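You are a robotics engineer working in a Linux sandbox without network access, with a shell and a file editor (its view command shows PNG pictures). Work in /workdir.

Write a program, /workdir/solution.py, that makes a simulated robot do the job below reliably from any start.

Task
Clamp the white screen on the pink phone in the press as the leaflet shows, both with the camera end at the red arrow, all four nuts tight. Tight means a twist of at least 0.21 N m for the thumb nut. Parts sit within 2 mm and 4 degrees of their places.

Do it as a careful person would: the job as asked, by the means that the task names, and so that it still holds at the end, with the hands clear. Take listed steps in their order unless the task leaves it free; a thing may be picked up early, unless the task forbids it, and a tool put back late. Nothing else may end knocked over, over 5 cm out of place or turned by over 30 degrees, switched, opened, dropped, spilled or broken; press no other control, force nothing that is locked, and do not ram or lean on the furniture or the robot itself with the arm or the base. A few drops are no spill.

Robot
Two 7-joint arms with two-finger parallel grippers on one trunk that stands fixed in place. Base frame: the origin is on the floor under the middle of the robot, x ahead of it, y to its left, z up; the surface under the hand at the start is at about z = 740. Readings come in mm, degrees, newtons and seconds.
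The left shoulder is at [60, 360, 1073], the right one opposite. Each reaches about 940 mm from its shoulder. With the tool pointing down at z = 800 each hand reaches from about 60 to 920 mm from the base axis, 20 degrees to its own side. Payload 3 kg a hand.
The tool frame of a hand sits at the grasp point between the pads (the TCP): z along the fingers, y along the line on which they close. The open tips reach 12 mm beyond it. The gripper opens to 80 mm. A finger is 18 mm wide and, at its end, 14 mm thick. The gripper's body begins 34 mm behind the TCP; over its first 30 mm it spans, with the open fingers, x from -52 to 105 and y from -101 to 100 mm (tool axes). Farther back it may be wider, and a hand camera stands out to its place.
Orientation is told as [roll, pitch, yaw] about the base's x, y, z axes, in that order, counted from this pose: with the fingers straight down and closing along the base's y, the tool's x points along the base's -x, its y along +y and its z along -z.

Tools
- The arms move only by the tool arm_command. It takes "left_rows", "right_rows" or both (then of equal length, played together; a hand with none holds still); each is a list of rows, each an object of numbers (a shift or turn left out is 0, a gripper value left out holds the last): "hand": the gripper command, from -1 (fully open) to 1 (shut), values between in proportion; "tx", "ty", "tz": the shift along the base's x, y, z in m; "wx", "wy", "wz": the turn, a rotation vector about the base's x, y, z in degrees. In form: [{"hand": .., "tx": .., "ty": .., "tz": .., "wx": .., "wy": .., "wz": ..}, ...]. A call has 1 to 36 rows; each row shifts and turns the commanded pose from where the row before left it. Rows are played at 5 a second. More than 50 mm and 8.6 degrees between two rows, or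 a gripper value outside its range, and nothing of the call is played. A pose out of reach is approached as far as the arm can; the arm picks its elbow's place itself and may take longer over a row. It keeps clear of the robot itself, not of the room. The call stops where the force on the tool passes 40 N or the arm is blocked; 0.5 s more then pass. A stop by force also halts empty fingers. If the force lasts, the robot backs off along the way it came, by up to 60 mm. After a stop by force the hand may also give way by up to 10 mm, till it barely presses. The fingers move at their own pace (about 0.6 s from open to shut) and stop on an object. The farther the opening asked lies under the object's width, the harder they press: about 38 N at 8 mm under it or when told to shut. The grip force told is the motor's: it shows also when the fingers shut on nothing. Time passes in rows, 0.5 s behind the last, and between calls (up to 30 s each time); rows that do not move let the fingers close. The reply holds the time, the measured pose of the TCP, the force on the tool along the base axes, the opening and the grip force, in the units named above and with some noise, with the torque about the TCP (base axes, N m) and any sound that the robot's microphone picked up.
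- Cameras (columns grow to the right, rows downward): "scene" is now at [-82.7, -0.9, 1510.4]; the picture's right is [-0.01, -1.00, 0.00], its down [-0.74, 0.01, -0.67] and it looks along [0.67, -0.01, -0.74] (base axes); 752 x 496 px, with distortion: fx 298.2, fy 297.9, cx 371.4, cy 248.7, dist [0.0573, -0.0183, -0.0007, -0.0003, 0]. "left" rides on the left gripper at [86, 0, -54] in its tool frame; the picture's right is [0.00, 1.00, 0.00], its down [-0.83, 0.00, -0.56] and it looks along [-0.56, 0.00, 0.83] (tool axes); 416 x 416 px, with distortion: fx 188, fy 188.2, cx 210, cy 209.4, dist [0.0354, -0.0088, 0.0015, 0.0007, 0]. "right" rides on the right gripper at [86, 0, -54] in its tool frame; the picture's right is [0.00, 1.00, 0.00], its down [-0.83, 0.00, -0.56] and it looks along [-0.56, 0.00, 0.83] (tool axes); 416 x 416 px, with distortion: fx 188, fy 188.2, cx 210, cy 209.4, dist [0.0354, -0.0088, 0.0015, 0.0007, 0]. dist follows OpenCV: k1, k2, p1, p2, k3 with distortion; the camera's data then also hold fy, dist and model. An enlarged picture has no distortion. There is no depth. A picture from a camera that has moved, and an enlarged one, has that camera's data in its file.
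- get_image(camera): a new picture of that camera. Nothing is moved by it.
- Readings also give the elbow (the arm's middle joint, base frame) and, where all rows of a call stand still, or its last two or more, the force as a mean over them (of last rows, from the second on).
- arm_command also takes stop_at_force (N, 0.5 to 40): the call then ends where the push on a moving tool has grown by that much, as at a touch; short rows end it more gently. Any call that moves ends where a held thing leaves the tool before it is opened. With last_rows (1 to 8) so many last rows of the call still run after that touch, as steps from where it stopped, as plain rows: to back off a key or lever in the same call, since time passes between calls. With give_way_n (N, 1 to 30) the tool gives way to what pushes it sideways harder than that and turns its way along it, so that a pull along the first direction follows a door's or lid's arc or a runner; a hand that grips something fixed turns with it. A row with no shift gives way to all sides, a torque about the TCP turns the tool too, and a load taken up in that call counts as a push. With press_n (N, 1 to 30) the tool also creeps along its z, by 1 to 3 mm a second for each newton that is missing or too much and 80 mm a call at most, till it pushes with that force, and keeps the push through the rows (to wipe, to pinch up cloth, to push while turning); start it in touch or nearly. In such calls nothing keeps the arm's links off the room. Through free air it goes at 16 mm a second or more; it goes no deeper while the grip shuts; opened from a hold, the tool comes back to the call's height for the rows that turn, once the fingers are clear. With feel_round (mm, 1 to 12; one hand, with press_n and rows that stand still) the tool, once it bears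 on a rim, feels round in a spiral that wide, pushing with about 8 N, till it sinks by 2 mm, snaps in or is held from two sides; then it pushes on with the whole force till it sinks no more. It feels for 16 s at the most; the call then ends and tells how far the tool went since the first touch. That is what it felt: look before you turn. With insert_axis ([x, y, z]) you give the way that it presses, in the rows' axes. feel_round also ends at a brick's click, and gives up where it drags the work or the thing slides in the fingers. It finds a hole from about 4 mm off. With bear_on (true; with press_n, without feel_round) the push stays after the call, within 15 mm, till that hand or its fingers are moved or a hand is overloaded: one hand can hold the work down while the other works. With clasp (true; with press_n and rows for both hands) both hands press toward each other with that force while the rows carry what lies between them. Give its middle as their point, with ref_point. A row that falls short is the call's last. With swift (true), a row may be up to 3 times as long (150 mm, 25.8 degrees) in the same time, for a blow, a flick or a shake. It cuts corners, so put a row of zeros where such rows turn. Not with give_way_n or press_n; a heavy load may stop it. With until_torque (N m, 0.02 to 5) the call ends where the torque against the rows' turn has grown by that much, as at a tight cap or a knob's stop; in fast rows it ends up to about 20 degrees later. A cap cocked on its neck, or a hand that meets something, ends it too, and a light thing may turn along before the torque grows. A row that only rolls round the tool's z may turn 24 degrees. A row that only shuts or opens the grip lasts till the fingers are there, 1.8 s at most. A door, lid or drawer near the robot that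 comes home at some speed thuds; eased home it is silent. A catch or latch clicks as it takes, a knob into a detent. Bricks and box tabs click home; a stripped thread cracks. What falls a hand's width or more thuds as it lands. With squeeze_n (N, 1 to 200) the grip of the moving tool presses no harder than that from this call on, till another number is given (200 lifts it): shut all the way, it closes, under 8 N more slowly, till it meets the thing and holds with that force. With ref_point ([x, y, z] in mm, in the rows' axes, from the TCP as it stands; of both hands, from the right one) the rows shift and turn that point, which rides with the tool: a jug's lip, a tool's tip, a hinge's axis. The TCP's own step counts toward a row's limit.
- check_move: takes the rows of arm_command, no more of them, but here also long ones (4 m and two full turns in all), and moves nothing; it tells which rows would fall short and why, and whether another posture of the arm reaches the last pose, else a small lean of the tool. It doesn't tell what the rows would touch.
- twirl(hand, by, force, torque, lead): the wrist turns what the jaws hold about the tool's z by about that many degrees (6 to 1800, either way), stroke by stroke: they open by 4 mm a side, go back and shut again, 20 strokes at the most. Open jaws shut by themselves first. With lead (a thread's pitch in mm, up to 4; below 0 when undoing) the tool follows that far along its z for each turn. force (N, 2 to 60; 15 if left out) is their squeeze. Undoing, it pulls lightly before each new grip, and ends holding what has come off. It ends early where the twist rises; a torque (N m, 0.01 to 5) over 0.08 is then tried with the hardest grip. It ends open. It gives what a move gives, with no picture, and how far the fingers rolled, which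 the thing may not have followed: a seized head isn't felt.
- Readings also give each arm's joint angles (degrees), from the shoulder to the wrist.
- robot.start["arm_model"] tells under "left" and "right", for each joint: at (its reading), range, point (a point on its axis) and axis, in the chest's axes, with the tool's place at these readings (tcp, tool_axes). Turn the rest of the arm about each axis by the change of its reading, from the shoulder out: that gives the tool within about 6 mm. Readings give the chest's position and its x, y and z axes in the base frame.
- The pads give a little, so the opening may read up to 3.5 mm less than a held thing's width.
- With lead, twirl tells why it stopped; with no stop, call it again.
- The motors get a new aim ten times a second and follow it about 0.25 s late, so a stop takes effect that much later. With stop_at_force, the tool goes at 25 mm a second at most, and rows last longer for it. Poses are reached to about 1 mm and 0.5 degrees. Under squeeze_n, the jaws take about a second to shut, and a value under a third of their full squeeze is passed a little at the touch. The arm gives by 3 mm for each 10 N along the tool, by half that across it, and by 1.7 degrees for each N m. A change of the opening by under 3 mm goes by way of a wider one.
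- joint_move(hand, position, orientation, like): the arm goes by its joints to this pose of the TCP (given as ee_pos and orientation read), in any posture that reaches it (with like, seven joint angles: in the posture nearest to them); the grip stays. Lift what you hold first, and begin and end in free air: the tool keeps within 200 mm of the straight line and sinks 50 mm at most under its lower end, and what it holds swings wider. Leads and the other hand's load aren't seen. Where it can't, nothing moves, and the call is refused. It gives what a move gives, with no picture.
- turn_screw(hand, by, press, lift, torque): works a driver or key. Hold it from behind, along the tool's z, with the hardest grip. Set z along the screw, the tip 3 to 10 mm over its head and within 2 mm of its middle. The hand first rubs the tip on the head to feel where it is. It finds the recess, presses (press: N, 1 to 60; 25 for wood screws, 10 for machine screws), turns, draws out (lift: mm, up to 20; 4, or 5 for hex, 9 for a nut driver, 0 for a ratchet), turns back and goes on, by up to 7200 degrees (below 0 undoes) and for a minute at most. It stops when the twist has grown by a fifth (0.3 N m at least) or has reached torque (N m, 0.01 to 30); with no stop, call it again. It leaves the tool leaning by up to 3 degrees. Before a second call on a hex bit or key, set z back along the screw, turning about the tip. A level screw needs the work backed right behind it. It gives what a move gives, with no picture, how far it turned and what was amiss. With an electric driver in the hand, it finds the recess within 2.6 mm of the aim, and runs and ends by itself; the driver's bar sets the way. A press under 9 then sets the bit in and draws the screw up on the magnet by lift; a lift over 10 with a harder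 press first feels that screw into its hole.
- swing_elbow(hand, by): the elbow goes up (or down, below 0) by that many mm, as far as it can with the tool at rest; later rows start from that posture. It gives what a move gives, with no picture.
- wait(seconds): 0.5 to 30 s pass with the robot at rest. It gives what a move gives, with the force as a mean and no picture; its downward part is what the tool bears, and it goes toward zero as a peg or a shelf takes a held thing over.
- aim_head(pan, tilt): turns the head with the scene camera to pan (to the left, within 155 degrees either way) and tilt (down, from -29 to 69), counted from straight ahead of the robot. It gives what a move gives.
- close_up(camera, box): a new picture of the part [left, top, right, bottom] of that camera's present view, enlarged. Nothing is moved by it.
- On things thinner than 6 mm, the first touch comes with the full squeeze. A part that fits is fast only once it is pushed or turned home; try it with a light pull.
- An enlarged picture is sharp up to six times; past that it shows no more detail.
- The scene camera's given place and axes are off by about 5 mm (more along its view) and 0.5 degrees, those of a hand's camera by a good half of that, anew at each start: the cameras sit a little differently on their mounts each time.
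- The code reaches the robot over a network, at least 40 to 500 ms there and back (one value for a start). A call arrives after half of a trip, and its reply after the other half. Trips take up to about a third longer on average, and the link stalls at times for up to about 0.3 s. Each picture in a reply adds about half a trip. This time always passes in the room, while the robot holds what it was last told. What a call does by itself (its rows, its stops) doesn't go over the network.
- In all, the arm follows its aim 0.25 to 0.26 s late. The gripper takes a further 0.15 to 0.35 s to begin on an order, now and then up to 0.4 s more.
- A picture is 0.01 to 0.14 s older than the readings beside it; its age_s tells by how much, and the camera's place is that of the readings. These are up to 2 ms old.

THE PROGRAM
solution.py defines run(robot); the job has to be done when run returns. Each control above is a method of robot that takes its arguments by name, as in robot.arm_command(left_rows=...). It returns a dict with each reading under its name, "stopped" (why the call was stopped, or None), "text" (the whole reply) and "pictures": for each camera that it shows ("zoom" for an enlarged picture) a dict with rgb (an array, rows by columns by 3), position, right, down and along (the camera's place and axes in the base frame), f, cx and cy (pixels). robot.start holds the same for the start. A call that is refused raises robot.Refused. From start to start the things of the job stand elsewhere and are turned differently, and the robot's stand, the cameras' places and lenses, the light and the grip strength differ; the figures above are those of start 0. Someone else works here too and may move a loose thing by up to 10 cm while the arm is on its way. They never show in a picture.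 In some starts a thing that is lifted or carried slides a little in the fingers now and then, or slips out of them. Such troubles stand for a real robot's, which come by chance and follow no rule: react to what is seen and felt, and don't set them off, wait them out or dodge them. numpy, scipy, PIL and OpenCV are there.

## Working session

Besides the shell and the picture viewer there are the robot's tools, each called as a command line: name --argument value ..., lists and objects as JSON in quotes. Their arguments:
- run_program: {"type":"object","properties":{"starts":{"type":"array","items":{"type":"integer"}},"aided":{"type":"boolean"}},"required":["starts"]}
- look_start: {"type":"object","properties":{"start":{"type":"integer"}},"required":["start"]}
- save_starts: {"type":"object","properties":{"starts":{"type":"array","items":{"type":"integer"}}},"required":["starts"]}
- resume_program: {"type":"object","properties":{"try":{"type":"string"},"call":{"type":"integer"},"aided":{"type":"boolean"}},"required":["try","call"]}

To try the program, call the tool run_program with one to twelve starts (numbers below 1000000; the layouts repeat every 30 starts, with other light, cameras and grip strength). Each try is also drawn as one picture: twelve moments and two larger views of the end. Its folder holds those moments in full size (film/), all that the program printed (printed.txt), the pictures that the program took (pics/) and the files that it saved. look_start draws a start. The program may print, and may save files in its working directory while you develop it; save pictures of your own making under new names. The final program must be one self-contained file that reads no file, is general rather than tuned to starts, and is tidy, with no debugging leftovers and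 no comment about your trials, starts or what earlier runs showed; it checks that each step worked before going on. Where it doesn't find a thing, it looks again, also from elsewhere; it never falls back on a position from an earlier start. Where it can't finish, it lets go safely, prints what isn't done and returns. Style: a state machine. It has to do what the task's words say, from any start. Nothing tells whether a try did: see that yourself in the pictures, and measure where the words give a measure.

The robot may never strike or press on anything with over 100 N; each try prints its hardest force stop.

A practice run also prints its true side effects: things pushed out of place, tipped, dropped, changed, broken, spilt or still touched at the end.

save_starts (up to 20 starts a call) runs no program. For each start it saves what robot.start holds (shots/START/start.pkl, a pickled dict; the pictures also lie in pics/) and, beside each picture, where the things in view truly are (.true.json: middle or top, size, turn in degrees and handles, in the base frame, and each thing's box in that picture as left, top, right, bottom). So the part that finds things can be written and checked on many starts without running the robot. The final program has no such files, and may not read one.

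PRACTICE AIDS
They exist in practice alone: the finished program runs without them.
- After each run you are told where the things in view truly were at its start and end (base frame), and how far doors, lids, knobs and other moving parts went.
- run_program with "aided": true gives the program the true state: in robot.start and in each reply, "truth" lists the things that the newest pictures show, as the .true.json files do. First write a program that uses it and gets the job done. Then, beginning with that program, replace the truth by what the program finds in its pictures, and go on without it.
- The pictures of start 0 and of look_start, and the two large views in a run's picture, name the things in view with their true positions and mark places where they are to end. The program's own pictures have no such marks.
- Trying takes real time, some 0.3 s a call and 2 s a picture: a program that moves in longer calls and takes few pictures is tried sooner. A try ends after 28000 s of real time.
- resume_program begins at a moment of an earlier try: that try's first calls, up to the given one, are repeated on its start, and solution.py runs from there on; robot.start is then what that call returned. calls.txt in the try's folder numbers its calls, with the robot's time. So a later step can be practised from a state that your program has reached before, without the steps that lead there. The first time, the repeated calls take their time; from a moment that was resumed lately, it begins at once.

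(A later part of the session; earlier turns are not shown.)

```bash
cd /workdir/dev; sed -n 1,460p p4_job.py
```

```text
# --------------------------------------------------------------------------- the bench

@dataclass(eq=False)
class Seat:
    """Where a part belongs, in the frame of the press, and the height of the rim it goes in by."""
    name: str
    pose: Pose
    rim: float


def leaflet_steps():
    """The seats of each step of the leaflet, in order."""
    steps = [[Seat("corner stop", Pose.level(x, y, -SOCKET_DEPTH, 90 * i), 0.0) for i, (x, y) in enumerate(SOCKETS)]]
    z = 0.0
    for name in LAYERS:
        steps.append([Seat(name, Pose((0, 0, z)), STOP_TOP)])
        z += SHAPES[name].high[2]
    steps.append([Seat("clamp bar", Pose.level(x, 0, z, 90), POST_HEIGHT) for x, y in POSTS if y > 0])
    z += SHAPES["clamp bar"].high[2]
    steps.append([Seat("thumb nut", Pose((x, y, z)), POST_HEIGHT) for x, y in POSTS])
    return steps


def likenesses(name):
    """The turns after which a part fits its seat just the same."""
    step = {"corner stop": 360, "phone": 360, "screen": 360, "thumb nut": 30}.get(name, 180)
    return [Pose.level(0, 0, 0, yaw) for yaw in range(0, 360, step)]


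class Bench:
    """What is known of the things on the table."""

    def __init__(self):
        self.steps = leaflet_steps()
        self.press = None
        self.leaflet = None
        self.loose = []
        self.homes = []
        self.filled = {}

    @property
    def table_z(self):
        return self.press.p[2] - PRESS_THICKNESS

    @property
    def safe_z(self):
        """A height of the TCP at which whatever it holds passes over everything."""
        return (self.press.p[2] if self.press else ROUGH_TABLE_Z + PRESS_THICKNESS) + POST_HEIGHT + 54

    @property
    def support_heights(self):
        return self.table_z + np.array([RISER_HEIGHT, 0, BOARD_THICKNESS])

    def open_seats(self):
        """The empty seats of the first step that is not done."""
        empty = ([seat for seat in step if seat not in self.filled] for step in self.steps)
        return next((seats for seats in empty if seats), [])

    def empty_sockets(self):
        return [socket for socket, seat in zip(SOCKETS, self.steps[0]) if seat not in self.filled]

    def missing(self, name):
        return sum(seat.name == name and seat not in self.filled for step in self.steps for seat in step)

    def unknown(self, name):
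        """How many parts of this name are neither fitted nor known to lie somewhere."""
        return max(0, self.missing(name) - sum(part.name == name for part in self.loose))

    def fitted(self):
        return [Part(seat.name, self.press * pose) for seat, pose in self.filled.items()]

    def solids(self, without=None):
        """The posts and the parts."""
        parts = [part for part in self.fitted() + self.loose if part is not without]
        return [post.at(self.press) for post in POST_SOLIDS] + [s for part in parts for s in part.shape.at(part.pose)]

    def tray(self):
        """Room that is left to the tray, beyond the board that holds the bars."""
        homes = [home for home in self.homes if home.name in ("red pad", "pressure plate", "clamp bar")]
        if not homes:
            return []
        pose = homes[0].pose.at_height(self.table_z)
        outward = -np.sign((pose.inverse() * self.press.p)[0])
        return [prism(rectangle(150, 450, x=outward * 240), 0, TRAY_HEIGHT).at(pose)]

    def walls(self, without=None):
        """What the gripper has to keep well away from."""
        parts = [part for part in self.fitted() if part.name not in LAYERS]
        parts += [part for part in self.loose if part is not without]
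        return ([post.at(self.press) for post in POST_SOLIDS] + [LEAFLET.at(self.leaflet)] + self.tray()
                + [solid for part in parts for solid in part.shape.at(part.pose)])

    def floors(self):
        """What the fingertips may all but touch, beginning with the table."""
        boards = [prism(rectangle(75, home.shape.high[1] + 22), 0, BOARD_THICKNESS).at(home.pose.at_height(self.table_z))
                  for home in self.homes if home.name not in SMALL_PARTS]
        layers = [prism(rectangle(62, 60), 0, part.shape.high[2]).at(part.pose)
                  for part in self.fitted() if part.name in LAYERS]
        table = prism(rectangle(2000, 2000), self.table_z - 500, self.table_z)
        return [table, PRESS_SLAB.at(self.press)] + boards + layers

    def may_hold_parts(self, place):
        """Whether a place is on the near side of the leaflet and not far from the press."""
        x, y, _ = self.leaflet.inverse() * place
        behind_leaflet = x > 0 and abs(y) < LEAFLET_SIZE[0] / 2 + 60
        return not behind_leaflet and np.linalg.norm((place - self.press.p)[:2]) < 480

    def after(self, plans):
        """The bench as it will be once these plans are carried out."""
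        later = copy.copy(self)
        later.filled = {**self.filled, **{plan.seat: plan.seat.pose for plan in plans}}
        later.loose = [part for part in self.loose if all(part is not plan.part for plan in plans)]
        return later

    def seat_of(self, part):
        """The open seat that a part already sits in (a nut: whose post it is on), or None."""
        for seat, likeness in itertools.product(self.open_seats(), likenesses(part.name)):
            error = (self.press * seat.pose * likeness).inverse() * part.pose
            if part.name == "thumb nut":
                seated = np.linalg.norm(error.p[:2]) < 3 and -3 < error.p[2] < 11 and error.tilt < 10
            else:
                seated = np.linalg.norm(error.p) < 2 and abs(error.yaw) < 4 and error.tilt < 3
            if seated and seat.name == part.name:
                return seat
        return None

    def rests(self, part, tilt=0):
        """Free poses with this tilt for putting a part down: where its like lay at first, or between those."""
        if part.name in SMALL_PARTS:
            others = Cluster(self.solids(without=part) + self.floors()[1:])
            homes = [home.pose.p for home in self.homes if home.name in SMALL_PARTS]
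            spots = [(a + b) / 2 for a, b in itertools.combinations_with_replacement(homes, 2)]
            spots.sort(key=lambda spot: -Cluster(part.shape.at(Pose(spot))).clearance(others))
            places = []
            for spot in spots:
                if len(places) < 7 and all(np.linalg.norm(spot - place) > 45 for place in places):
                    places.append(spot)
            rotations = [rotation for rotation in RESTING_TURNS[part.name] if np.abs(rotation).max() == tilt]
            poses = [resting_pose(part.name, rotation, x, y, self.table_z, yaw)
                     for x, y, _ in places for rotation in rotations for yaw in range(0, 360, 45)]
        else:
            poses = [home.pose * turned for home in self.homes for turned in (Pose(), HALF_TURN)
                     if home.name not in SMALL_PARTS and home.shape.high[1] == part.shape.high[1] and tilt == 0]
            others = Cluster(self.solids(without=part))
        return [pose for pose in poses if Cluster(part.shape.at(pose)).clearance(others) > 12]


# --------------------------------------------------------------------------- planning grips

@dataclass(frozen=True)
class Handle:
    """How a part is gripped.

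    The pads close along one of the axes in its own frame; the spare ones serve only once it has toppled.
    The bite is how far the fingertips reach past its top; the first is the surest.
    """
    axes: list
    spare_axes: list
    bites: tuple
    pitches: tuple = (0, 10, -10, 20, -20)
    rolls: tuple = (0,)


def spokes(first, step):
    return [turn(Z * angle) @ X for angle in range(first, 360, step)]


HANDLES = {
    "corner stop": Handle(spokes(0, 90), [Z, -Z, *spokes(135, 180)], (14.0,),
                          (0, 10, -10, 20, -20, 30, -30), (0, 10, -10)),
    "thumb nut": Handle(spokes(0, 30), [Z, -Z], (11.5, 9.0), (0, 7, -7, 14, -14, 21, -21, 28, -28)),
    "clamp bar": Handle([Y, -Y], [Z, -Z], (9.5, 7.0), rolls=(0, 8, -8, 15, -15)),
    **{name: Handle([Y, -Y], [], (10.0, 8.0, 6.0, 4.4, 2.4)) for name in LAYERS},
}
FINGER_PLAY = 5.0
NUT_WIDTH = 26.7
NUT_OPENING = NUT_WIDTH + 2 * FINGER_PLAY

# A toppled part is taken with the tool leaning steeply one way, and set upright with it leaning the other.
TOPPLED_PITCHES = (0, 44, -44, 50, -50)
TOPPLED_OFFSETS = list(itertools.product((0, 3.5, -3.5, 6.5, -6.5, 9.5, -9.5), (3.5, 6.5, 9.5, 12.0)))
EASY_LEAN = 25.0
RELEASE_TILT = 16.0


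def grips(part):
    """The poses of the tool at which the fingers can shut on a part, each with what speaks against it."""
    handle = HANDLES[part.name]
    for i, axis in enumerate(handle.axes + handle.spare_axes * part.toppled):
        across = part.pose.R @ axis
        slope = 90 - angle_between(across, Z)
        facing = tool_pose(*part.middle, math.degrees(math.atan2(across[1], across[0])) - 90)
        squaring = -float(np.clip(slope, -16, 16))
        if abs(slope) > 35:
            continue
        if part.toppled:
            for pitch, (aside, up) in itertools.product(TOPPLED_PITCHES, TOPPLED_OFFSETS):
                tool = facing * Pose(R=turn(X * squaring)) * Pose((aside, 0, -up), turn(Y * pitch))
                yield (aside ** 2 + up ** 2) / 25 + abs(slope) / 10 + 2 * (i >= len(handle.axes)), tool
            continue
        rolls = handle.rolls + (squaring,) * (abs(slope) > 4)
        for pitch, roll, bite in itertools.product(handle.pitches, rolls, handle.bites):
            tool = facing * Pose(-Z * part.shape.middle[2], turn(Y * pitch) @ turn(X * roll))
            least_bite = bite - abs(across @ tool.R[:, 2]) * np.ptp(part.shape.corners @ axis) / 2
            if least_bite > 2:
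                yield (handle.bites[0] - least_bite) / 2, tool * Pose(Z * (bite - FINGER_TIP))


def gripped_axis(name, held):
    return max(HANDLES[name].axes + HANDLES[name].spare_axes, key=lambda axis: axis @ held.R[1])


def gripped_width(name, held):
    return float(np.ptp(SHAPES[name].corners @ gripped_axis(name, held)))


def opening_round(name, held):
    return round(gripped_width(name, held) + 2 * FINGER_PLAY)


def as_held(part, tool):
    """A part's pose in the tool's frame once the pads have squared and centred it."""
    loose = tool.inverse() * part.pose
    normal = loose.R @ gripped_axis(part.name, loose)
    if part.name in LAYERS:
        rotation = Z * (90 - math.degrees(math.atan2(normal[1], normal[0])))
    else:
        rotation = unit(np.cross(normal, Y)) * angle_between(normal, Y)
    top = part.shape.high[2]
    squared = twisted(loose, loose * (0, 0, max(top / 2, top - 7)), np.append(np.zeros(3), rotation))
    return squared.moved(-Y * (squared * part.shape.middle))


def overhang(name, held):
    """How far the fingertips stand out under a part that is held so."""
    if name in SMALL_PARTS:
        return 0.0
    tips = np.vstack([finger.corners for finger in fingers(opening_round(name, held))])
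    return max(0.0, 0.3 - (held.inverse() * tips)[:, 2].min())


def tool_for(name, held, goal, slack=0.0):
    """The tool's pose that brings a held part as near to the goal as the fingertips allow.

    To spare the tool a steep lean, the part may be left tilted by up to the slack.
    """
    lean = yaw_and_lean(goal * held.inverse())[1]
    tilt = min(slack, np.linalg.norm(lean) - EASY_LEAN)
    if tilt > 0:
        tilted = Part(name, goal.moved(rotation=-tilt * unit(lean)))
        goal = tilted.pose.moved(Z * (Part(name, goal).heights.min() - tilted.heights.min()))
    return (goal * held.inverse()).moved(Z * overhang(name, held))


@dataclass
class Plan:
    """Which hand takes which part by which grip, for a seat or else to put it down for a better grip."""
    cost: float
    arm: Arm
    part: Part
    grip: Pose
    seat: Seat = None
    rest: Pose = None

    @property
    def width(self):
        return gripped_width(self.part.name, self.grip.inverse())

    @property
    def opening(self):
        return opening_round(self.part.name, self.grip.inverse())


class Planner:
    """Weighs the ways of moving one kind of part by reach and by the room round the gripper."""

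    LEAST_ROOM = 1.5

    def __init__(self, bench, arms, name):
        self.bench, self.arms, self.name = bench, arms, name
        self.floors = Cluster(bench.floors())
        self.walls = functools.cache(lambda part: Cluster(bench.walls(without=part)))
        self.pickings = functools.cache(self.find_pickings)

    def arm_cost(self, arm, tool):
        """What speaks against this pose for the arm, whatever stands round it."""
        if not arm.reaches(tool):
            return math.inf
        failed = sum(tool.gap_to(pose) < 15 and np.linalg.norm(tool.rotation_to(pose)) < 8 for pose in arm.failed_poses)
        return (angle_between(tool.R[:, 2], -Z) / 10 + ((arm.wrist_angle(tool) + 45) / 130) ** 4 + 2 * failed
                + max(0.0, arm.stretch(tool) - 745) / 20 + max(0.0, -arm.side * tool.p[1] - 120) / 50)

    def room_cost(self, tool, opening, part):
        """What speaks against this pose for the things that stand round the gripper."""
        hand = gripper(opening).at(tool)
        below = hand.clearance(self.floors)
        beside = hand.clearance(self.walls(part)) if below > -0.5 else 0.0
        return max(0.0, 9 - beside) / 2 + max(0.0, 1.8 - below) if beside >= self.LEAST_ROOM else math.inf

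    def pose_cost(self, arm, tool, opening, part=None):
        return self.arm_cost(arm, tool) + self.room_cost(tool, opening, part)

    def find_pickings(self, part, start):
        """The ways to take a part from a pose, cheapest first: cost, arm, grip and how it is then held."""
        ways, lying = [], Part(self.name, start)
        for doubt, tool in grips(lying):
            arms = [arm for arm in self.arms if arm.reaches(tool)]
            opening = opening_round(self.name, tool.inverse() * start)
            if arms and (cost := doubt + self.room_cost(tool, opening, part)) < math.inf:
                held = as_held(lying, tool)
                ways += [(cost + self.arm_cost(arm, tool) + 0.7 * arm.parked, arm, start.inverse() * tool, held)
                         for arm in arms]
        return sorted(ways, key=lambda way: way[0])

    def placing(self, arm, held, goals, part, slack=0.0, limit=math.inf):
        """The cheapest of the goals for a part that is held so: its cost and the goal, or None."""
        goals = [goal for goal in goals if angle_between(goal.R[2] @ held.R.T, -Z) < max(TOPPLED_PITCHES) + slack]
        tools = [tool_for(self.name, held, goal, slack) for goal in goals]
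        opening, best = opening_round(self.name, held), (limit, None)
        for cost, i in sorted((self.arm_cost(arm, tool), i) for i, tool in enumerate(tools)):
            if cost < best[0] and (cost := cost + self.room_cost(tools[i], opening, part)) < best[0]:
                best = (cost, goals[i])
        return best

    def seat_goals(self, seat):
        return [self.bench.press * seat.pose * likeness for likeness in likenesses(self.name)]

    def transfer(self, part, start, goals, slack=0.0):
        """The cheapest way to take a part from one pose to any of the goals."""
        best = Plan(math.inf, None, part, None)
        for cost, arm, grip, held in self.pickings(part, start):
            if cost < best.cost:
                onward, goal = self.placing(arm, held, goals, part, slack, best.cost - cost)
                if goal:
                    best = Plan(cost + onward, arm, part, grip, rest=goal)
        return best

    def direct(self, parts, seats):
        """The first move of the cheapest way of sharing the parts out to the seats, or None.

        A move that the other ones would make harder comes before them.
        """
        table = [[dataclasses.replace(self.transfer(part, part.pose, self.seat_goals(seat)), seat=seat, rest=None)
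                  for seat in seats] for part in parts]
        costs = np.minimum([[plan.cost for plan in row] for row in table], 100.0)
        plans = [table[i][j] for i, j in zip(*linear_sum_assignment(costs)) if table[i][j].cost < math.inf]

        def rank(plan):
            later = Planner(self.bench.after([other for other in plans if other is not plan]), self.arms, self.name)
            cost_later = later.transfer(plan.part, plan.part.pose, self.seat_goals(plan.seat)).cost
            return plan.cost - 3 * max(0.0, min(cost_later, 100.0) - plan.cost)

        return min(plans, key=rank, default=None)

    def by_way_of(self, part, rests, goals, slack):
        """A move to one of the rests from which a second move leads on to one of the goals, or None."""
        firsts = [self.transfer(part, part.pose, [rest], RELEASE_TILT) for rest in rests]
        firsts = sorted((plan for plan in firsts if plan.cost < math.inf), key=lambda plan: plan.cost)
        both = (dataclasses.replace(plan, cost=plan.cost + self.transfer(part, plan.rest, goals, slack).cost)
                for plan in firsts)
        feasible = itertools.islice((plan for plan in both if plan.cost < math.inf), 12)
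        return min(feasible, key=lambda plan: plan.cost, default=None)

    def best_plan(self, parts, seats):
        """The next move: to a seat, else to a rest from which the fewest further moves are needed; or None."""
        upright = [part for part in parts if not part.toppled]
        if upright and (plan := self.direct(upright, seats)):
            return plan
        seated = [goal for seat in seats for goal in self.seat_goals(seat)]
        for tilt, part in itertools.product((0, 90, 180), parts):
            goals, slack = (self.bench.rests(part, tilt - 90), RELEASE_TILT) if tilt else (seated, 0.0)
            if plan := self.by_way_of(part, self.bench.rests(part, tilt), goals, slack):
                return plan
        return None


# --------------------------------------------------------------------------- the job

THREAD_PITCH = 1.25
NUT_LEAD_IN = 6.0
NUT_GRIP_HEIGHT = 14.5
CARRY_STEP = 25.0
STROKE = 280.0
SNUG_TORQUE = 0.13
TIGHT_TORQUE = 0.30


class State(enum.Enum):
    FIND_PRESS = enum.auto()
    CALIBRATE = enum.auto()
    FIND_LEAFLET = enum.auto()
    SURVEY = enum.auto()
    LOOK_NEARBY = enum.auto()
    SEARCH = enum.auto()
    CHOOSE = enum.auto()
    APPROACH = enum.auto()
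    GRASP = enum.auto()
    CARRY = enum.auto()
    INSERT = enum.auto()
    PUT_DOWN = enum.auto()
    RETURN_TO_NUT = enum.auto()
    RUN_NUT_DOWN = enum.auto()
    CHECK_SEAT = enum.auto()
    TIGHTEN = enum.auto()
    RECOVER = enum.auto()
    FINISH = enum.auto()
    END = enum.auto()


class Job:
    """The state machine: each state is the method of its name, and returns the next state."""

    MOST_SETBACKS = 30
    MOST_SETBACKS_IN_A_ROW = 8
    MOST_STATES = 500
    HANDLING = (State.APPROACH, State.GRASP, State.CARRY, State.INSERT, State.PUT_DOWN, State.CHECK_SEAT,
                State.RETURN_TO_NUT, State.RUN_NUT_DOWN)

    def __init__(self, robot):
        self.link = Link(robot)
        self.arms = [Arm(self.link, "left"), Arm(self.link, "right")]
        self.scene = SceneCamera(self.link)
        self.bench = Bench()
        self.plan = None
        self.held = None
        self.goal = None
        self.insertions = 0
        self.tight = set()
        self.ghosts = []
        self.setbacks = []
        self.failed_in = None

    def run(self):
        state = State.FIND_PRESS
        for count in itertools.count():
            if state is State.END:
                return
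            try:
                state = getattr(self, state.name.lower())()
            except Setback as setback:
                print(f"Setback in {state.name}: {setback}")
                weight = 3 if state is State.SEARCH else 1
                self.setbacks += [len(self.bench.filled) + len(self.tight)] * weight
                self.failed_in = state
                state = State.END if state is State.FINISH else State.RECOVER
            if state is State.CHOOSE and count > self.MOST_STATES:
                state = State.FINISH

    # Looking over the bench

    def find_press(self):
        self.take_turn(None)
        ahead = Pose((620, -30, ROUGH_TABLE_Z + PRESS_THICKNESS))
        for view in self.scene.views_of(square_round(ahead, 280, 340)):
            self.bench.press = find_press(view, ahead.p, 380, SOCKETS)
            if self.bench.press:
                return State.CALIBRATE
        raise Setback("the press is not in sight")

    def calibrate(self):
```

```bash
cd /workdir/dev; sed -n 461,920p p4_job.py
```

```text
        bench, poses = self.bench, [self.bench.press]
        for arm in reversed(self.arms):
            self.take_turn(arm)
            poses.append(calibrate_camera(arm, poses[-1]))
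        if poses[1].gap_to(poses[2]) > 1.5 or abs(poses[1].p[2] - poses[2].p[2]) > 2:
            raise Setback("the two hands do not see the press at one place")
        self.scene.correct(poses[0], poses[2])
        bench.press = poses[2].at_height((poses[1].p[2] + poses[2].p[2]) / 2)
        return State.FIND_LEAFLET

    def find_leaflet(self):
        bench = self.bench
        self.take_turn(None)
        for view in self.scene.views_of(bench.press.p + np.array([(80, 360, 0), (80, -360, 0), (330, 0, 270)])):
            bench.leaflet = find_leaflet(view, bench.press)
            if bench.leaflet:
                return State.SURVEY
        raise Setback("the leaflet is not in sight")

    def survey(self):
        """Finds the press and the loose parts with the scene camera."""
        bench = self.bench
        self.take_turn(None)
        for view in self.scene.views_of(square_round(Pose(bench.press.p - 75 * X), 250, 345)):
            press = find_press(view, bench.press.p, 200, bench.empty_sockets())
            if press:
                break
        else:
            raise Setback("the press is not in sight")
        if press.gap_to(bench.press) > 6 or abs(wrap(press.yaw - bench.press.yaw)) > 3:
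            bench.press = press
        bench.loose = [part for part in bench.loose if is_in_place(view, part)]
        heights = bench.support_heights if bench.homes else bench.support_heights[:1]
        self.add_loose_parts(view, heights)
        if not bench.homes:
            bench.homes = [Part(part.name, part.pose) for part in bench.loose]
        return State.CHOOSE

    def add_loose_parts(self, view, heights):
        """Looks for the parts that are neither fitted nor known."""
        bench = self.bench
        known = bench.fitted() + bench.loose
        slabs = [name for name in FACES if bench.unknown(name)]
        parts = []
        for z in heights if slabs else ():
            parts += find_slabs(view, (bench.press.p - 60 * X) * (1, 1, 0) + z * Z, 440, slabs, bench.may_hold_parts)
        if any(bench.unknown(name) for name in SMALL_PARTS):
            small = [part for part in known if part.name in SMALL_PARTS]
            parts += find_small_parts(view, bench.table_z, bench.may_hold_parts, small, fallen=bool(bench.homes))
        for part in sorted(parts, key=lambda part: -part.quality):
            others = bench.loose + [other for other in known + self.ghosts if other.name == part.name]
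            if bench.unknown(part.name) and all(part.gap_to(other) > 18 for other in others):
                bench.loose.append(part)

    def look_nearby(self):
        """Looks for the part that was being moved round the place where it was last known."""
        part = self.plan.part
        if part in self.bench.loose:
            self.bench.loose.remove(part)
        if self.look_for(part.name, part.middle):
            return State.CHOOSE
        self.ghosts.append(Part(part.name, part.pose))
        return State.SURVEY

    def search(self):
        """Looks for a missing part with the hands' cameras, over the press and all round it."""
        bench = self.bench
        name = bench.open_seats()[0].name
        for x, y in ((0, 0), (-170, 0), (-160, 200), (0, 200), (-160, -200), (0, -200), (-290, 90), (-290, -90)):
            if self.look_for(name, bench.press.p + (x, y, 0)):
                return State.CHOOSE
        self.ghosts.clear()
        raise Setback(f"no {name} is in sight")

    def look_for(self, name, place):
        """Looks at a place from two sides; tells whether a part of this name has turned up there."""
        bench = self.bench
        planner = Planner(bench, self.arms, name)
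        sights = [(planner.pose_cost(arm, tool, 80) + arm.parked + tool.gap_to(Pose(place)) / 30, arm, tool)
                  for arm, yaw, back in itertools.product(self.arms, range(0, 360, 30), (0, 60))
                  for tool in [arm.within_reach(tool_pose(place[0] - back, place[1], bench.table_z + 165, yaw))]]
        sights.sort(key=lambda sight: sight[0])
        _, arm, first = sights[0]
        second = next(tool for _, other, tool in sights
                      if other is arm and np.linalg.norm(first.rotation_to(tool)) > 75)
        self.take_turn(arm)
        arm.set_opening(80)
        views = []
        for tool in (first, second):
            arm.travel(tool, tool.p[2])
            views.append(arm.look(square_round(Pose(place, tool.R).at_height(bench.table_z), 135, 150), bench.solids()))
        trace(f'look_for {name} {place.round()}')
        heights = [*bench.support_heights, bench.press.p[2], bench.press.p[2] + STOP_TOP]
        seats = [(bench.press * seat.pose).moved(Z * rise) for seat in bench.open_seats() for rise in (0, 8)]
        found = locate_part(views, name, place, heights, seats, bench.loose + bench.fitted(), bench.may_hold_parts)
        if found:
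            trace('found ' + name, found.pose, found.quality)
            bench.loose.append(found)
        return found is not None

    def take_turn(self, arm):
        """Parks every arm but this one."""
        for other in self.arms:
            if other is not arm:
                other.park(self.bench.safe_z)

    def measure_press(self, arm, hidden_by=()):
        """Measures the press afresh from where the hand is; tells whether it was found."""
        bench = self.bench
        shape = press_shape(bench.empty_sockets())
        view = arm.look(box_round(bench.press, shape, 10), bench.solids() + list(hidden_by))
        pose, quality = fit_pose([view], shape, bench.press, on_table(6, 2))
        trace('press', bench.press.inverse() * pose, quality)
        if quality > 0.55:
            bench.press = pose
        return quality > 0.55

    # Taking a part

    def choose(self):
        bench = self.bench
        seats = bench.open_seats()
        if not seats:
            return State.TIGHTEN
        parts = [part for part in bench.loose if part.name == seats[0].name]
        if not parts:
            return State.SEARCH
        for part in parts:
            if seat := bench.seat_of(part):
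                bench.loose.remove(part)
                if part.name == "thumb nut":
                    self.plan = Plan(0.0, self.arm_for_nut(seat), part, None, seat)
                    return State.RETURN_TO_NUT
                bench.filled[seat] = seat.pose
                return State.CHOOSE
        self.plan = Planner(bench, self.arms, seats[0].name).best_plan(parts, seats)
        if not self.plan:
            raise Setback(f"no hand has room and reach to take the {seats[0].name} to its seat")
        self.insertions = 0
        return State.APPROACH

    def approach(self):
        """Goes over the part, and measures it from there and from just above it."""
        bench, plan = self.bench, self.plan
        arm, part = plan.arm, plan.part
        self.take_turn(arm)
        arm.set_opening(plan.opening)
        arm.travel((part.pose * plan.grip).at_height(bench.safe_z), bench.safe_z)
        others = bench.solids(without=part)
        views = [arm.look(box_round(part.pose, part.shape, 22), others)]
        seen = measure_part(views, part, bench.support_heights, 10)
        trace('high ' + part.name, seen.pose, seen.quality)
        if seen.quality < 0.55:
            raise Setback(f"the {part.name} is not where it was")
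        part.pose = seen.pose
        if part.name in ("phone", "screen") and camera_end_sign(views[0], part) < 0:
            part.pose = part.pose * HALF_TURN
            return State.CHOOSE
        tool = part.pose * plan.grip
        if Planner(bench, self.arms, part.name).pose_cost(arm, tool, plan.opening, part) == math.inf:
            return State.CHOOSE
        if arm.lower(tool.at_height(part.heights.max() + FINGER_TIP + 12)):
            raise Setback(f"the hand met something above the {part.name}")
        views.append(arm.look(box_round(part.pose, part.shape, 6), others))
        seen = measure_part(views, part, bench.support_heights, 2)
        trace('low ' + part.name, seen.pose, seen.quality)
        if seen.quality < 0.55:
            raise Setback(f"the {part.name} is no longer where it was")
        part.pose = seen.pose
        return State.GRASP

    def grasp(self):
        bench, plan = self.bench, self.plan
        arm, part = plan.arm, plan.part
        tool = part.pose * plan.grip
        stopped = arm.lower(tool, guarded=60)
        if stopped and arm.pose.p[2] > tool.p[2] + 2:
            arm.failed_poses.append(tool)
            raise Setback(f"the fingers met something beside the {part.name}")
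        if stopped or arm.reading("force")[2] > 2:
            arm.move(arm.pose.moved(0.8 * Z))
        if arm.shut() or not arm.grips(plan.width):
            arm.failed_poses.append(tool)
            self.let_go()
            raise Setback(f"the fingers did not shut on the {part.name}")
        self.held = as_held(part, arm.pose)
        bench.loose.remove(part)
        arm.rise(bench.safe_z, step=10)
        self.check_hold()
        return State.CARRY if plan.seat else State.PUT_DOWN

    def holds_part(self):
        return self.held is not None and self.plan.arm.held_width() > 0

    def check_hold(self):
        if not self.holds_part():
            raise Setback(f"the {self.plan.part.name} is not in the fingers")

    def measure_held(self):
        """Measures how the part lies between the fingers; tells whether it was made out."""
        arm, part = self.plan.arm, self.plan.part
        self.check_hold()
        view = arm.look(box_round(arm.pose * self.held, part.shape, 10))
        pose, quality = measure_in_hand(view, part.shape, arm.pose, self.held)
        trace('held ' + part.name, self.held.inverse() * pose, quality)
        if quality > 0.5:
            self.held = pose
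        return quality > 0.5

    # Fitting it

    def carry(self):
        """Brings the part over its seat, and measures both."""
        bench, plan = self.bench, self.plan
        arm, part = plan.arm, plan.part

        def best_goal():
            planner = Planner(bench, self.arms, part.name)
            return planner.placing(arm, self.held, planner.seat_goals(plan.seat), part)[1]

        goal = best_goal()
        if goal:
            above = (goal * self.held.inverse()).at_height(bench.safe_z)
            for tool in (above, arm.within_reach(above.moved((-70, 0, 30))), above):
                arm.travel(tool, bench.safe_z, CARRY_STEP)
                if self.measure_held():
                    break
            else:
                raise Setback(f"the {part.name} cannot be made out between the fingers")
            if tool is not above:
                arm.travel(above, bench.safe_z, CARRY_STEP)
            if not self.measure_press(arm, part.shape.at(arm.pose * self.held)):
                raise Setback("the press is not where it was")
            goal = best_goal()
        self.goal = goal
        return State.INSERT if goal else State.PUT_DOWN

    def insert(self):
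        bench, arm, seat = self.bench, self.plan.arm, self.plan.seat
        tool = self.goal * self.held.inverse()
        depth = seat.rim - seat.pose.p[2]
        spare = overhang(seat.name, self.held)

        def height():
            return (self.goal.inverse() * arm.pose * self.held).p[2]

        self.insertions += 1
        if not arm.lower(tool.moved(Z * (depth + 6)), guarded=15):
            arm.lower(tool.moved(Z * (depth + 3)))
        trace('above', self.goal.inverse() * arm.pose * self.held)
        self.check_hold()
        if seat.name in SMALL_PARTS:
            arm.feel_into(8 if seat.name == "corner stop" else 5, 4)
        else:
            entered = max(depth - 5, spare)
            if arm.move(tool.moved(Z * entered), step=1.5, stop_at_force=5) and height() > entered + 1.5:
                arm.feel_into(8, 3)
            for _ in range(3):
                if spare + 1 < height() < entered + 3:
                    relief = np.clip(arm.reading("force"), -5, 5) * (0.15, 0.15, 0)
                    arm.move(arm.pose.moved(relief + Z * (spare - 1 - height())), step=3, stop_at_force=6)
        trace('seated', self.goal.inverse() * arm.pose * self.held)
        self.check_hold()
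        if height() > (depth - NUT_LEAD_IN / 2 if seat.name == "thumb nut" else spare + 2.5):
            print(f"The {seat.name} did not go in; it is lifted and measured again.")
            arm.rise(bench.safe_z, step=6)
            return State.CARRY if self.insertions < 3 else State.PUT_DOWN
        self.plan.part.pose = arm.pose * self.held
        self.let_go()
        return State.RUN_NUT_DOWN if seat.name == "thumb nut" else State.CHECK_SEAT

    def let_go(self):
        self.plan.arm.set_opening(self.plan.opening)
        self.held = None

    def put_down(self):
        """Sets the held part down on a free place, for a new grip."""
        bench, plan = self.bench, self.plan
        arm, part = plan.arm, plan.part
        arm.rise(bench.safe_z)
        self.measure_held()
        planner = Planner(bench, self.arms, part.name)
        choices = [[plan.rest] if plan.rest else []] + [bench.rests(part, tilt) for tilt in (0, 90, 180)]
        rests = (planner.placing(arm, self.held, rests, part, RELEASE_TILT)[1] for rests in choices)
        rest = next((rest for rest in rests if rest), part.pose)
        tool = tool_for(part.name, self.held, rest, RELEASE_TILT)
        arm.travel(tool.at_height(bench.safe_z), bench.safe_z, CARRY_STEP)
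        self.check_hold()
        if not arm.lower(tool.moved(3 * Z), guarded=40):
            arm.move(tool.moved(-(RISER_HEIGHT + 3) * Z), step=1.5, stop_at_force=3)
        self.check_hold()
        self.let_go()
        part.pose = rest
        bench.loose.append(part)
        arm.rise(bench.safe_z, step=10)
        return State.CHOOSE if plan.rest else State.SURVEY

    def check_seat(self):
        bench, arm, seat = self.bench, self.plan.arm, self.plan.seat
        arm.rise(bench.safe_z, step=10)
        shape = SHAPES[seat.name]
        own = Cluster(shape.at(self.goal))
        others = [solid for solid in bench.solids() if Cluster([solid]).clearance(own) > -1]
        view = arm.look(box_round(self.goal, shape, 10), others)
        pose, quality = fit_pose([view], shape, self.goal, on_table(3, 4))
        error = self.goal.inverse() * pose
        trace('check ' + seat.name, error, quality)
        if quality < 0.55 or np.linalg.norm(error.p) > 2 or abs(error.yaw) > 4:
            raise Setback(f"the {seat.name} does not sit right")
        if seat.name in ("phone", "screen") and camera_end_sign(view, Part(seat.name, pose)) < 0:
            raise Setback(f"the camera end of the {seat.name} is not at the arrow")
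        bench.filled[seat] = seat.pose
        return State.CHOOSE

    # The nuts

    def nut_tool(self, arm, seat, height):
        """The pose that puts the open fingers round a nut at this height above its seat."""
        place = self.bench.press * seat.pose.p + Z * (height + NUT_GRIP_HEIGHT)
        return tool_pose(*place, yaw_and_lean(arm.pose)[0])

    def measure_nut(self, arm, seat, height):
        """How far a nut that is on its post stands above its seat, or None if it is not there."""
        shape = SHAPES["thumb nut"]
        pose = (self.bench.press * seat.pose).moved(Z * height)
        view = arm.look(box_round(pose, shape, 14))
        pose, quality = fit_pose([view], shape, pose, freedoms((0, 0, 7), (0, 0, 15)), freedoms((0.5, 0.5, 0)))
        error = (self.bench.press * seat.pose).inverse() * pose
        trace('nut', error, quality)
        return error.p[2] if quality > 0.5 and np.linalg.norm(error.p[:2]) < 3 else None

    def arm_for_nut(self, seat):
        tool = tool_pose(*(self.bench.press * seat.pose.p), 0)
        planner = Planner(self.bench, self.arms, "thumb nut")
        return min(self.arms, key=lambda arm: planner.arm_cost(arm, tool) + 1.5 * arm.parked)

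    def reach_round_nut(self, arm, seat, height):
        """Brings the open fingers down round a nut that is on its post."""
        bench = self.bench
        self.take_turn(arm)
        arm.set_opening(NUT_OPENING)
        above = tool_pose(*(bench.press * seat.pose.p)[:2], bench.safe_z, 0)
        arm.travel(above, bench.safe_z)
        if not self.measure_press(arm):
            raise Setback("the press is not where it was")
        if arm.lower(self.nut_tool(arm, seat, height), guarded=25):
            raise Setback("the fingers met something beside a nut")

    def return_to_nut(self):
        """Goes back to a nut that has turned up on its post."""
        plan = self.plan
        self.reach_round_nut(plan.arm, plan.seat, (plan.part.pose.p - self.bench.press * plan.seat.pose.p)[2])
        return State.RUN_NUT_DOWN

    def run_nut_down(self):
        """Spins the nut down its post, stroke by stroke, until it bears on the bar."""
        bench, arm, seat = self.bench, self.plan.arm, self.plan.seat
        height = (self.plan.part.pose.p - bench.press * seat.pose.p)[2]
        arm.move(self.nut_tool(arm, seat, height), step=2, stop_at_force=7)
        for _ in range(16):
            sinking = min(THREAD_PITCH * STROKE / 360, max(0.0, height))
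            arm.wind_up(STROKE)
            arm.shut(squeeze=15)
            if not arm.grips(NUT_WIDTH):
                break
            stopped = arm.screw(STROKE, arm.ROLL_STEP, sinking, until_torque=SNUG_TORQUE)
            arm.set_opening(NUT_OPENING)
            height -= sinking
            if stopped:
                height = self.measure_nut(arm, seat, height)
                if height is None:
                    break
                if height < 3:
                    bench.filled[seat] = seat.pose
                    arm.rise(bench.safe_z)
                    return State.CHOOSE
                arm.move(self.nut_tool(arm, seat, height), step=2, stop_at_force=7)
        raise Setback("a nut does not run down its post")

    def tighten(self):
        """Tightens the next nut, going crosswise."""
        bench = self.bench
        seats = [bench.steps[-1][i] for i in (0, 2, 1, 3) if bench.steps[-1][i] not in self.tight]
        if not seats:
            return State.FINISH
        arm = self.arm_for_nut(seats[0])
        self.reach_round_nut(arm, seats[0], 0)
        if not any(self.tightening_stroke(arm) for _ in range(8)):
            raise Setback("a nut does not get tight")
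        height = self.measure_nut(arm, seats[0], 0)
        if height is not None and height > 4:
            raise Setback("a nut is stuck above the bar")
        arm.rise(bench.safe_z)
        self.tight.add(seats[0])
        return State.TIGHTEN

    def tightening_stroke(self, arm):
        """Takes up the slack and then turns in small steps; tells whether the twist has proved tight."""
        arm.wind_up(130)
        arm.shut()
        twists = []
        if arm.grips(NUT_WIDTH) and arm.screw(90, 3, until_torque=SNUG_TORQUE):
            while len(twists) < 20 and sum(twist >= TIGHT_TORQUE for twist in twists) < 3:
                arm.screw(2, 2)
                twists.append(arm.reading("ft_torque")[2])
        trace(f'twists {twists}')
        arm.set_opening(NUT_OPENING)
        return sum(twist >= TIGHT_TORQUE for twist in twists) >= 3

    # Setbacks and the end

    def recover(self):
        bench = self.bench
        excess = max(len(self.setbacks) - self.MOST_SETBACKS,
                     self.setbacks.count(self.setbacks[-1]) - self.MOST_SETBACKS_IN_A_ROW)
        if self.holds_part() and excess <= 2:
            self.plan.seat = self.plan.rest = None
            return State.PUT_DOWN
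        if excess > 0:
            return State.FINISH
        if self.held is not None:
            self.plan.part.pose = self.plan.arm.pose * self.held
        elif self.failed_in is State.APPROACH:
            self.plan.arm.failed_poses.append(self.plan.part.pose * self.plan.grip)
        self.clear_hands()
        if not bench.leaflet:
            return State.FIND_PRESS
        return State.LOOK_NEARBY if self.failed_in in self.HANDLING else State.SURVEY

    def clear_hands(self):
        """Sets down whatever is still held, lets go and lifts the hands clear of the work."""
        if self.holds_part():
            arm = self.plan.arm
            arm.move(arm.pose.at_height(self.bench.table_z + FINGER_TIP), step=3, stop_at_force=4)
        self.held = None
        for arm in self.arms:
            if not arm.parked:
                if arm.reading("grasp_force") > 2:
                    arm.set_opening(arm.opening + 2 * FINGER_PLAY)
                arm.rise(self.bench.safe_z, step=10)

    def finish(self):
        bench = self.bench
        undone = [f"{bench.missing(name)} x {name} not fitted" for name in SHAPES if bench.missing(name)]
        if len(self.tight) < len(POSTS):
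            undone.append(f"{len(POSTS) - len(self.tight)} x thumb nut not tight")
        print("Not done: " + ", ".join(undone) if undone else "The screen is clamped and all four nuts are tight.")
        self.clear_hands()
        self.take_turn(None)
        return State.END


def trace(*a):
    pass


def run(robot):
    Job(robot).run()
```

```bash
cd /workdir/dev; cat dbg.py; cat x9.py; cat x8.py; cat build.py ed.py; cat tv.py; cat t_loc.py
```

```text
import pickle as _pk
_shots=[]
_call=Link.call
def _logged(self,control,**a):
    r=_call(self,control,**a)
    h=a.get('hand') or a.get('camera') or ('left' if 'left_rows' in a else 'right')
    R=self.readings
    if h=='scene':
        if control in('close_up','get_image'): _shots.append(dict(hand=h,pic=r['pictures']['zoom' if control=='close_up' else h]))
        return r
    if control=='close_up':
        _shots.append(dict(hand=h,pic=r['pictures']['zoom'],pos=R[h+'_ee_pos'],ori=R[h+'_orientation'],width=R[h+'_width'],t=R['t']))
        print(f'  [shot {len(_shots)-1}]')
    else:
        o={k:v for k,v in a.items() if not k.endswith('_rows') and k not in('hand','like','position','orientation')}
        extra=[l for l in r['text'].split('\n') if l and (not l.startswith(('left','right','chest','head','t:','stop')) or 'short' in l)]
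        print('  ',control[:5],h[0],o or '',R['t'],R[h+'_ee_pos'],R[h+'_orientation'],'F',R[h+'_force'],'Tz',R[h+'_ft_torque'][2],'w',R[h+'_width'],R[h+'_grasp_force'],'j7',R[h+'_joint angles'][6],(r['stopped'] or '').split('; the comm')[0].replace('stopped in ',''),extra or '')
    return r
Link.call=_logged
def dump(): _pk.dump(_shots,open('shots.pkl','wb'))
def ps(p): 
    return f"{p.p.round(1)} yaw {p.yaw:.1f} tilt {p.tilt:.1f}"

np.set_printoptions(suppress=True)
_linit=Link.__init__
def _init(self,robot):
    pics=robot.start.get('pictures') or {}
    if not all(c in pics for c in ('left','right','scene')):
        robot.start['pictures']={c:robot.get_image(camera=c)['pictures'][c] for c in ('left','right','scene')}
    _linit(self,robot)
Link.__init__=_init

import time as _time
_t0=_time.time()
def trace(tag,pose=None,q=None):
    print('#',tag,ps(pose) if pose else '', '' if q is None else f'q{q:.2f}')
def _wrap(name):
    f=getattr(Job,name)
    def g(self):
        print(f'== {name} [{_time.time()-_t0:.0f}s real, {_time.process_time():.0f} cpu]')
        r=f(self)
        if name=='choose' and self.plan and r is State.APPROACH:
            p=self.plan; t=p.part.pose*p.grip; print('# plan',p.arm.name,p.part.name,p.part.pose.p.round(),'cost',round(p.cost,2),'wrist',round(p.arm.wrist_angle(t)),'lean',yaw_and_lean(t)[1].round(),'seat',p.seat and p.seat.pose.p,'rest',p.rest and p.rest.p)
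        if name=='survey': print('# loose',[(p.name[:6],p.pose.p.round().tolist(),round(p.pose.yaw),round(p.pose.tilt),round(p.quality,2)) for p in self.bench.loose],'leaflet',ps(self.bench.leaflet))
        return r
    setattr(Job,name,g)
for _s in State:
    if _s is not State.END: _wrap(_s.name.lower())
def run(robot):
    job=Job(robot)
    try: job.run()
    finally:
        dump(); print('setbacks',len(job.setbacks)); print('.'*10+'\n'+(' '*99+'\n')*25)
def run(robot):
    link=Link(robot); arm=Arm(link,'right')
    Link.call=_call
    def roll(angle,step):
        n=math.ceil(abs(angle)/step)
        return [dict(wz=angle/n)]*n
    def show(tag):
        tz=arm.reading('ft_torque')[2]
        r=robot.get_image(camera='right')
        n=[t for t in r['truth'] if 'nut' in t['name'] and np.hypot(*(np.array(t['centre'][:2])-arm.pose.p[:2]))<10]
        print(tag[:60],'yaw',arm.reading('orientation')[2],'Tz',tz,r['right_ft_torque'][2],'w',arm.opening,'nut',[(t['centre'][2],t['yaw']) for t in n],flush=True)
    def regrip(yaw=60):
        arm.set_opening(37); arm.play(roll(yaw-arm.reading('orientation')[2]+.01,23)+[arm.STILL]); arm.shut(); show('shut')
    def steps(n):
        for k in range(n):
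            arm.screw(2,2); show('  step')
    def goto(x,y):
        arm.set_opening(37); arm.rise(850); arm.move(tool_pose(x,y,850,60)); arm.move(tool_pose(x,y,811.5,60),step=10); print('AT',arm.pose.p)
    arm.play([arm.STILL]); arm.move(arm.pose.moved(2*Z)); show('0')
    regrip(); steps(30)
    for step,ut in ((1,.3),(3,.3),(3,.4),(8,.3),(8,.4),(8,.6),(20,.6)):
        regrip(); st=arm.play(roll(-step*min(35,72//step),step)+[arm.STILL],until_torque=ut); show(f'{step} {ut} {st}')
    regrip(); steps(16)
    goto(666,-49.5); show('B')
    for tq in (.25,.3,.4):
        r=link.call('twirl',hand='right',by=180,torque=tq,lead=1.25); print(r['t'],[l for l in r['text'].split('\n') if 'twi' in l or 'roll' in l]); show(f'twirl {tq}')
    goto(666,10.5); show('C')
    for step,ut in ((8,.25),(8,.25),(8,.3),(8,.3),(8,.35)):
        regrip(); st=arm.play(roll(-step*min(35,72//step),step)+[arm.STILL],until_torque=ut); show(f'{step} {ut} {st}')
        for k in range(2): arm.play([arm.STILL]*5); print('    still',arm.reading('ft_torque')[2])
    arm.set_opening(37); arm.rise(850)
_drops={'corner stop':[(0,35),(0,-22),(0,0)],'black pad':[(0,0)],'phone':[(0,8)],'screen':[(5,0)],'clamp bar':[(0,0)],'thumb nut':[(0,35)]}
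_grasp=Job.grasp
def _g(self):
    p=self.plan; d=_drops.get(p.part.name)
    if not d or p.part.toppled or getattr(p.part,'again',0) or not p.seat: return _grasp(self)
    roll,pitch=d.pop(0); arm=p.arm; rise=arm.rise
    def r(h,step=15):
        arm.rise=rise
        arm.move(arm.pose.moved(55*Z)*Pose(R=turn(Y*pitch)@turn(X*roll)),step=10)
        arm.play([{'hand':1-(arm.opening+5)/40},arm.STILL,arm.STILL,{'hand':1},arm.STILL,arm.STILL]); print('# FORCED DROP',p.part.name)
        rise(h,step)
    arm.rise=r
    return _grasp(self)
Job.grasp=_g
_look=Job.look_for
def _l(self,name,place):
    r=_look(self,name,place)
    key=name.split()[-1] if name!='phone' else 'body'
    print('# truth',[(t['centre'],t['yaw'],t.get('tilt')) for t in self.link.readings.get('truth',[]) if key in t['name'] and np.hypot(*(np.array(t['centre'][:2])-place[:2]))<110])
    if r: print('# middle',self.bench.loose[-1].middle.round(1))
    return r
Job.look_for=_l
_run=Job.run_nut_down
def _r(self): return State.FINISH
Job.run_nut_down=_r
import sys,os
d='/workdir/dev/'
src=''.join(open(d+f).read() for f in ['p1_geometry.py','p2_vision.py','p3_arm.py','p4_job.py'] if os.path.exists(d+f))
open(d+'sol.py','w').write(src)
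for f in sys.argv[1:]: src+='\n\n'+open(d+f).read()
open('/workdir/solution.py','w').write(src)
def sub(f,a,b,n=1):
    s=open(f).read(); assert s.count(a)>=1,(f,a)
    if n==1: assert s.count(a)==1,(f,a,s.count(a))
    open(f,'w').write(s.replace(a,b))
def between(f,start,end,new):
    s=open(f).read(); assert s.count(start)==1,(f,start,s.count(start)); a=s.index(start); b=s.index(end,a+1) if end else len(s)
    open(f,'w').write(s[:a]+new+s[b:])
import sol,geo,re,cv2,numpy as np
from sol import *
def mount(v): return MOUNT*Pose(v[:3],turn(v[3:6]))
def mounts(run):
    M={}
    for l in open(f'/workdir/runs/{run}/printed.txt'):
        m=re.match(r'calib (\w+) \[([^\]]*)\]',l)
        if m: M[m[1]]=mount(np.array(m[2].split(),float))
    return M
def tool(s): return Pose(s['pos'],Rotation.from_euler('xyz',s['ori'],degrees=True).as_matrix()@TOOL_DOWN)
def view(s,M,extra=()):
    if s['hand']=='scene': return View(s['pic'])
    t=tool(s); return View(s['pic'],t*M[s['hand']],[so.at(t) for so in fingers(round(s['width'] or 80))+PALM]+list(extra))
def draw(im,v,shape,pose,col=(0,255,0),k=1):
    for so in shape.solids:
        for a,b,_,_ in so.edges:
            p=np.rint(((v.project(pose*np.array([a,b]))+.5)*k-.5)*16).astype(int); cv2.line(im,tuple(p[0]),tuple(p[1]),col,1,cv2.LINE_AA,4)
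def dots(im,v,shape,pose,k=1):
    pr=EdgeProbe(v,shape,pose,.5).find(); e=np.abs(pr.found)/pr.scale
    for p,g,x in zip(pr.pixels,pr.good,e):
        cv2.circle(im,tuple(np.rint(((p+.5)*k-.5)*16).astype(int)),16,(0,255,0) if g and x<max(.45,1.2/pr.scale) else (255,0,0),-1,cv2.LINE_AA,4)
def big(s,k=2): return cv2.resize(np.ascontiguousarray(s['pic']['rgb']),None,fx=k,fy=k,interpolation=cv2.INTER_CUBIC)
def ps(p): return f"{p.p.round(1)} yaw {p.yaw:.1f} tilt {p.tilt:.1f}"
from t_set import *
for run in RUNS+['024_start5','024_start6']:
    S=geo.load(run); M=mounts(run); L=open(f'/workdir/runs/{run}/printed.txt').read().split('\n')
    z=np.mean([float(re.findall(r'\[([^\]]*)\]',l)[1].split()[2]) for l in L if l.startswith('calib')])-14
    for i,l in enumerate(L):
        m=re.match(r'# look_for ([a-z ]+) \[([^\]]*)\]',l)
        if m:
            k=int(re.match(r'\s+\[shot (\d+)',L[i-1])[1]); place=np.array(m[2].split(),float)
            if 770<place[2]<800 or (m[1]=='thumb nut' and place[2]>800 and run=='025_start11') or 760<place[2]<770: continue
            V=[view(S[j],M) for j in (k-1,k)]
            p=locate_part(V,m[1],place,z+np.array([15,0,8,14,40]),[],[],lambda q:np.linalg.norm((q-place)[:2])<75)
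            print(run,k,m[1],p and (ps(p.pose),round(p.quality,2)),'| was',L[i+1][8+len(m[1]):80] if 'found' in L[i+1] else None,flush=True)
```

```bash
cd /workdir/runs; ls 025_start10 025_start10/film | head -40; head -c 900 025_start10/calls.txt; echo; sed -n '200,203p' 025_start10/calls.txt | cut -c1-400; cat ../dev/t_set.py; sed -n 1,30p ../dev/geo.py
```

```text
025_start10:
calls.txt
film
film.png
pics
printed.txt
shots.pkl
solution.py

025_start10/film:
00_0s.png
01_58s.png
02_121s.png
03_199s.png
04_312s.png
05_488s.png
06_680s.png
07_934s.png
08_1152s.png
09_1417s.png
10_1657s.png
11_1994s.png
1 2.8 s arm_command
2 3.8 s joint_move
3 6.1 s arm_command
4 7.1 s joint_move
5 7.4 s close_up
6 18.8 s arm_command
7 19.1 s close_up
8 23.9 s arm_command
9 24.1 s close_up
10 30.6 s arm_command
11 30.8 s close_up
12 37.4 s arm_command
13 37.6 s close_up
14 45.9 s arm_command
15 47.5 s joint_move
16 51.9 s arm_command
17 52.1 s close_up
18 58.0 s arm_command
19 58.2 s close_up
20 65.0 s arm_command
21 65.2 s close_up
22 71.8 s arm_command
23 72.1 s close_up
24 80.7 s arm_command
25 82.2 s joint_move
26 82.4 s close_up
27 83.7 s close_up
28 106.0 s arm_command
29 109.9 s arm_command
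30 110.2 s close_up
31 113.0 s arm_command
32 115.4 s arm_command
33 115.6 s close_up
34 119.0 s arm_command
35 120.5 s arm_command
36 123.9 s arm_command
37 127.0 s arm_command
38 127.3 s close_up
39 128.0 s close_up
40 130.4 s arm_command
41 132.5 s arm_command
42 133.7 s arm_command
43 139.7 s arm_command
4
200 461.2 s arm_command
201 462.4 s arm_command
202 464.9 s arm_command
203 466.7 s arm_command
from tv import *
def cases(runs,tags,names):
    for run in runs:
        S=geo.load(run); M=mounts(run); L=open(f'/workdir/runs/{run}/printed.txt').read().split('\n')
        z=np.mean([float(re.findall(r'\[([^\]]*)\]',l)[1].split()[2]) for l in L if l.startswith('calib')])-14
        for a,b in zip(L,L[1:]):
            m=re.match(r'# (\w+) ([a-z ]+) \[([^\]]*)\] yaw (\S+) tilt (\S+) q(\S+)',b); s=re.match(r'\s+\[shot (\d+)',a)
            if m and s and m[1] in tags and m[2] in names:
                yield dict(run=run,shot=int(s[1]),tag=m[1],name=m[2],p=np.array(m[3].split(),float),yaw=float(m[4]),tilt=float(m[5]),q=float(m[6]),view=view(S[int(s[1])],M),z=z,s=S[int(s[1])])
RUNS=['023_start3','023_start4','025_start10','025_start11','025_start12','025_start13']
import numpy as np, cv2, pickle
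from scipy.spatial.transform import Rotation as Rot
from scipy.optimize import least_squares
from scipy.ndimage import map_coordinates, gaussian_filter
R0=np.diag([-1.,1.,-1.])
class View:
    def __init__(s,pic,delta=None):
        s.rgb=pic['rgb']; s.p0=np.array(pic['position'],float)
        A=np.array([pic['right'],pic['down'],pic['along']],float).T
        U,_,Vt=np.linalg.svd(A); s.A0=U@Vt
        s.f0=pic['f']; s.fy0=pic.get('fy',pic['f']); s.cx=pic['cx']; s.cy=pic['cy']; s.dist=np.array(pic.get('dist',[0]*5),float)
        s.set(np.zeros(6) if delta is None else delta)
    def set(s,d):
        s.p=s.p0+s.A0@d[:3]; s.A=s.A0@Rot.from_rotvec(np.radians(d[3:6])).as_matrix()
        k=1+d[6]/100 if len(d)>6 else 1
        s.f=s.f0*k; s.fy=s.fy0*k; s.k=k
    def proj(s,P):
        q=(np.asarray(P,float)-s.p)@s.A
        x=q[...,0]/q[...,2]; y=q[...,1]/q[...,2]
        k1,k2,p1,p2,k3=s.dist; r=x*x+y*y; g=1+k1*r+k2*r*r
        xd=x*g+2*p1*x*y+p2*(r+2*x*x); yd=y*g+p1*(r+2*y*y)+2*p2*x*y
        return np.stack([s.cx+s.f*xd,s.cy+s.fy*yd],-1)
    def ray(s,uv):
        uv=np.asarray(uv,float)
        xd=(uv[...,0]-s.cx)/s.f; yd=(uv[...,1]-s.cy)/s.fy
        x,y=xd,yd; k1,k2,p1,p2,k3=s.dist
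        for _ in range(6):
            r=x*x+y*y; g=1+k1*r+k2*r*r
            x,y=(xd-2*p1*x*y-p2*(r+2*x*x))/g,(yd-p1*(r+2*y*y)-2*p2*x*y)/g
        return np.stack([x,y,np.ones_like(x)],-1)@s.A.T
```

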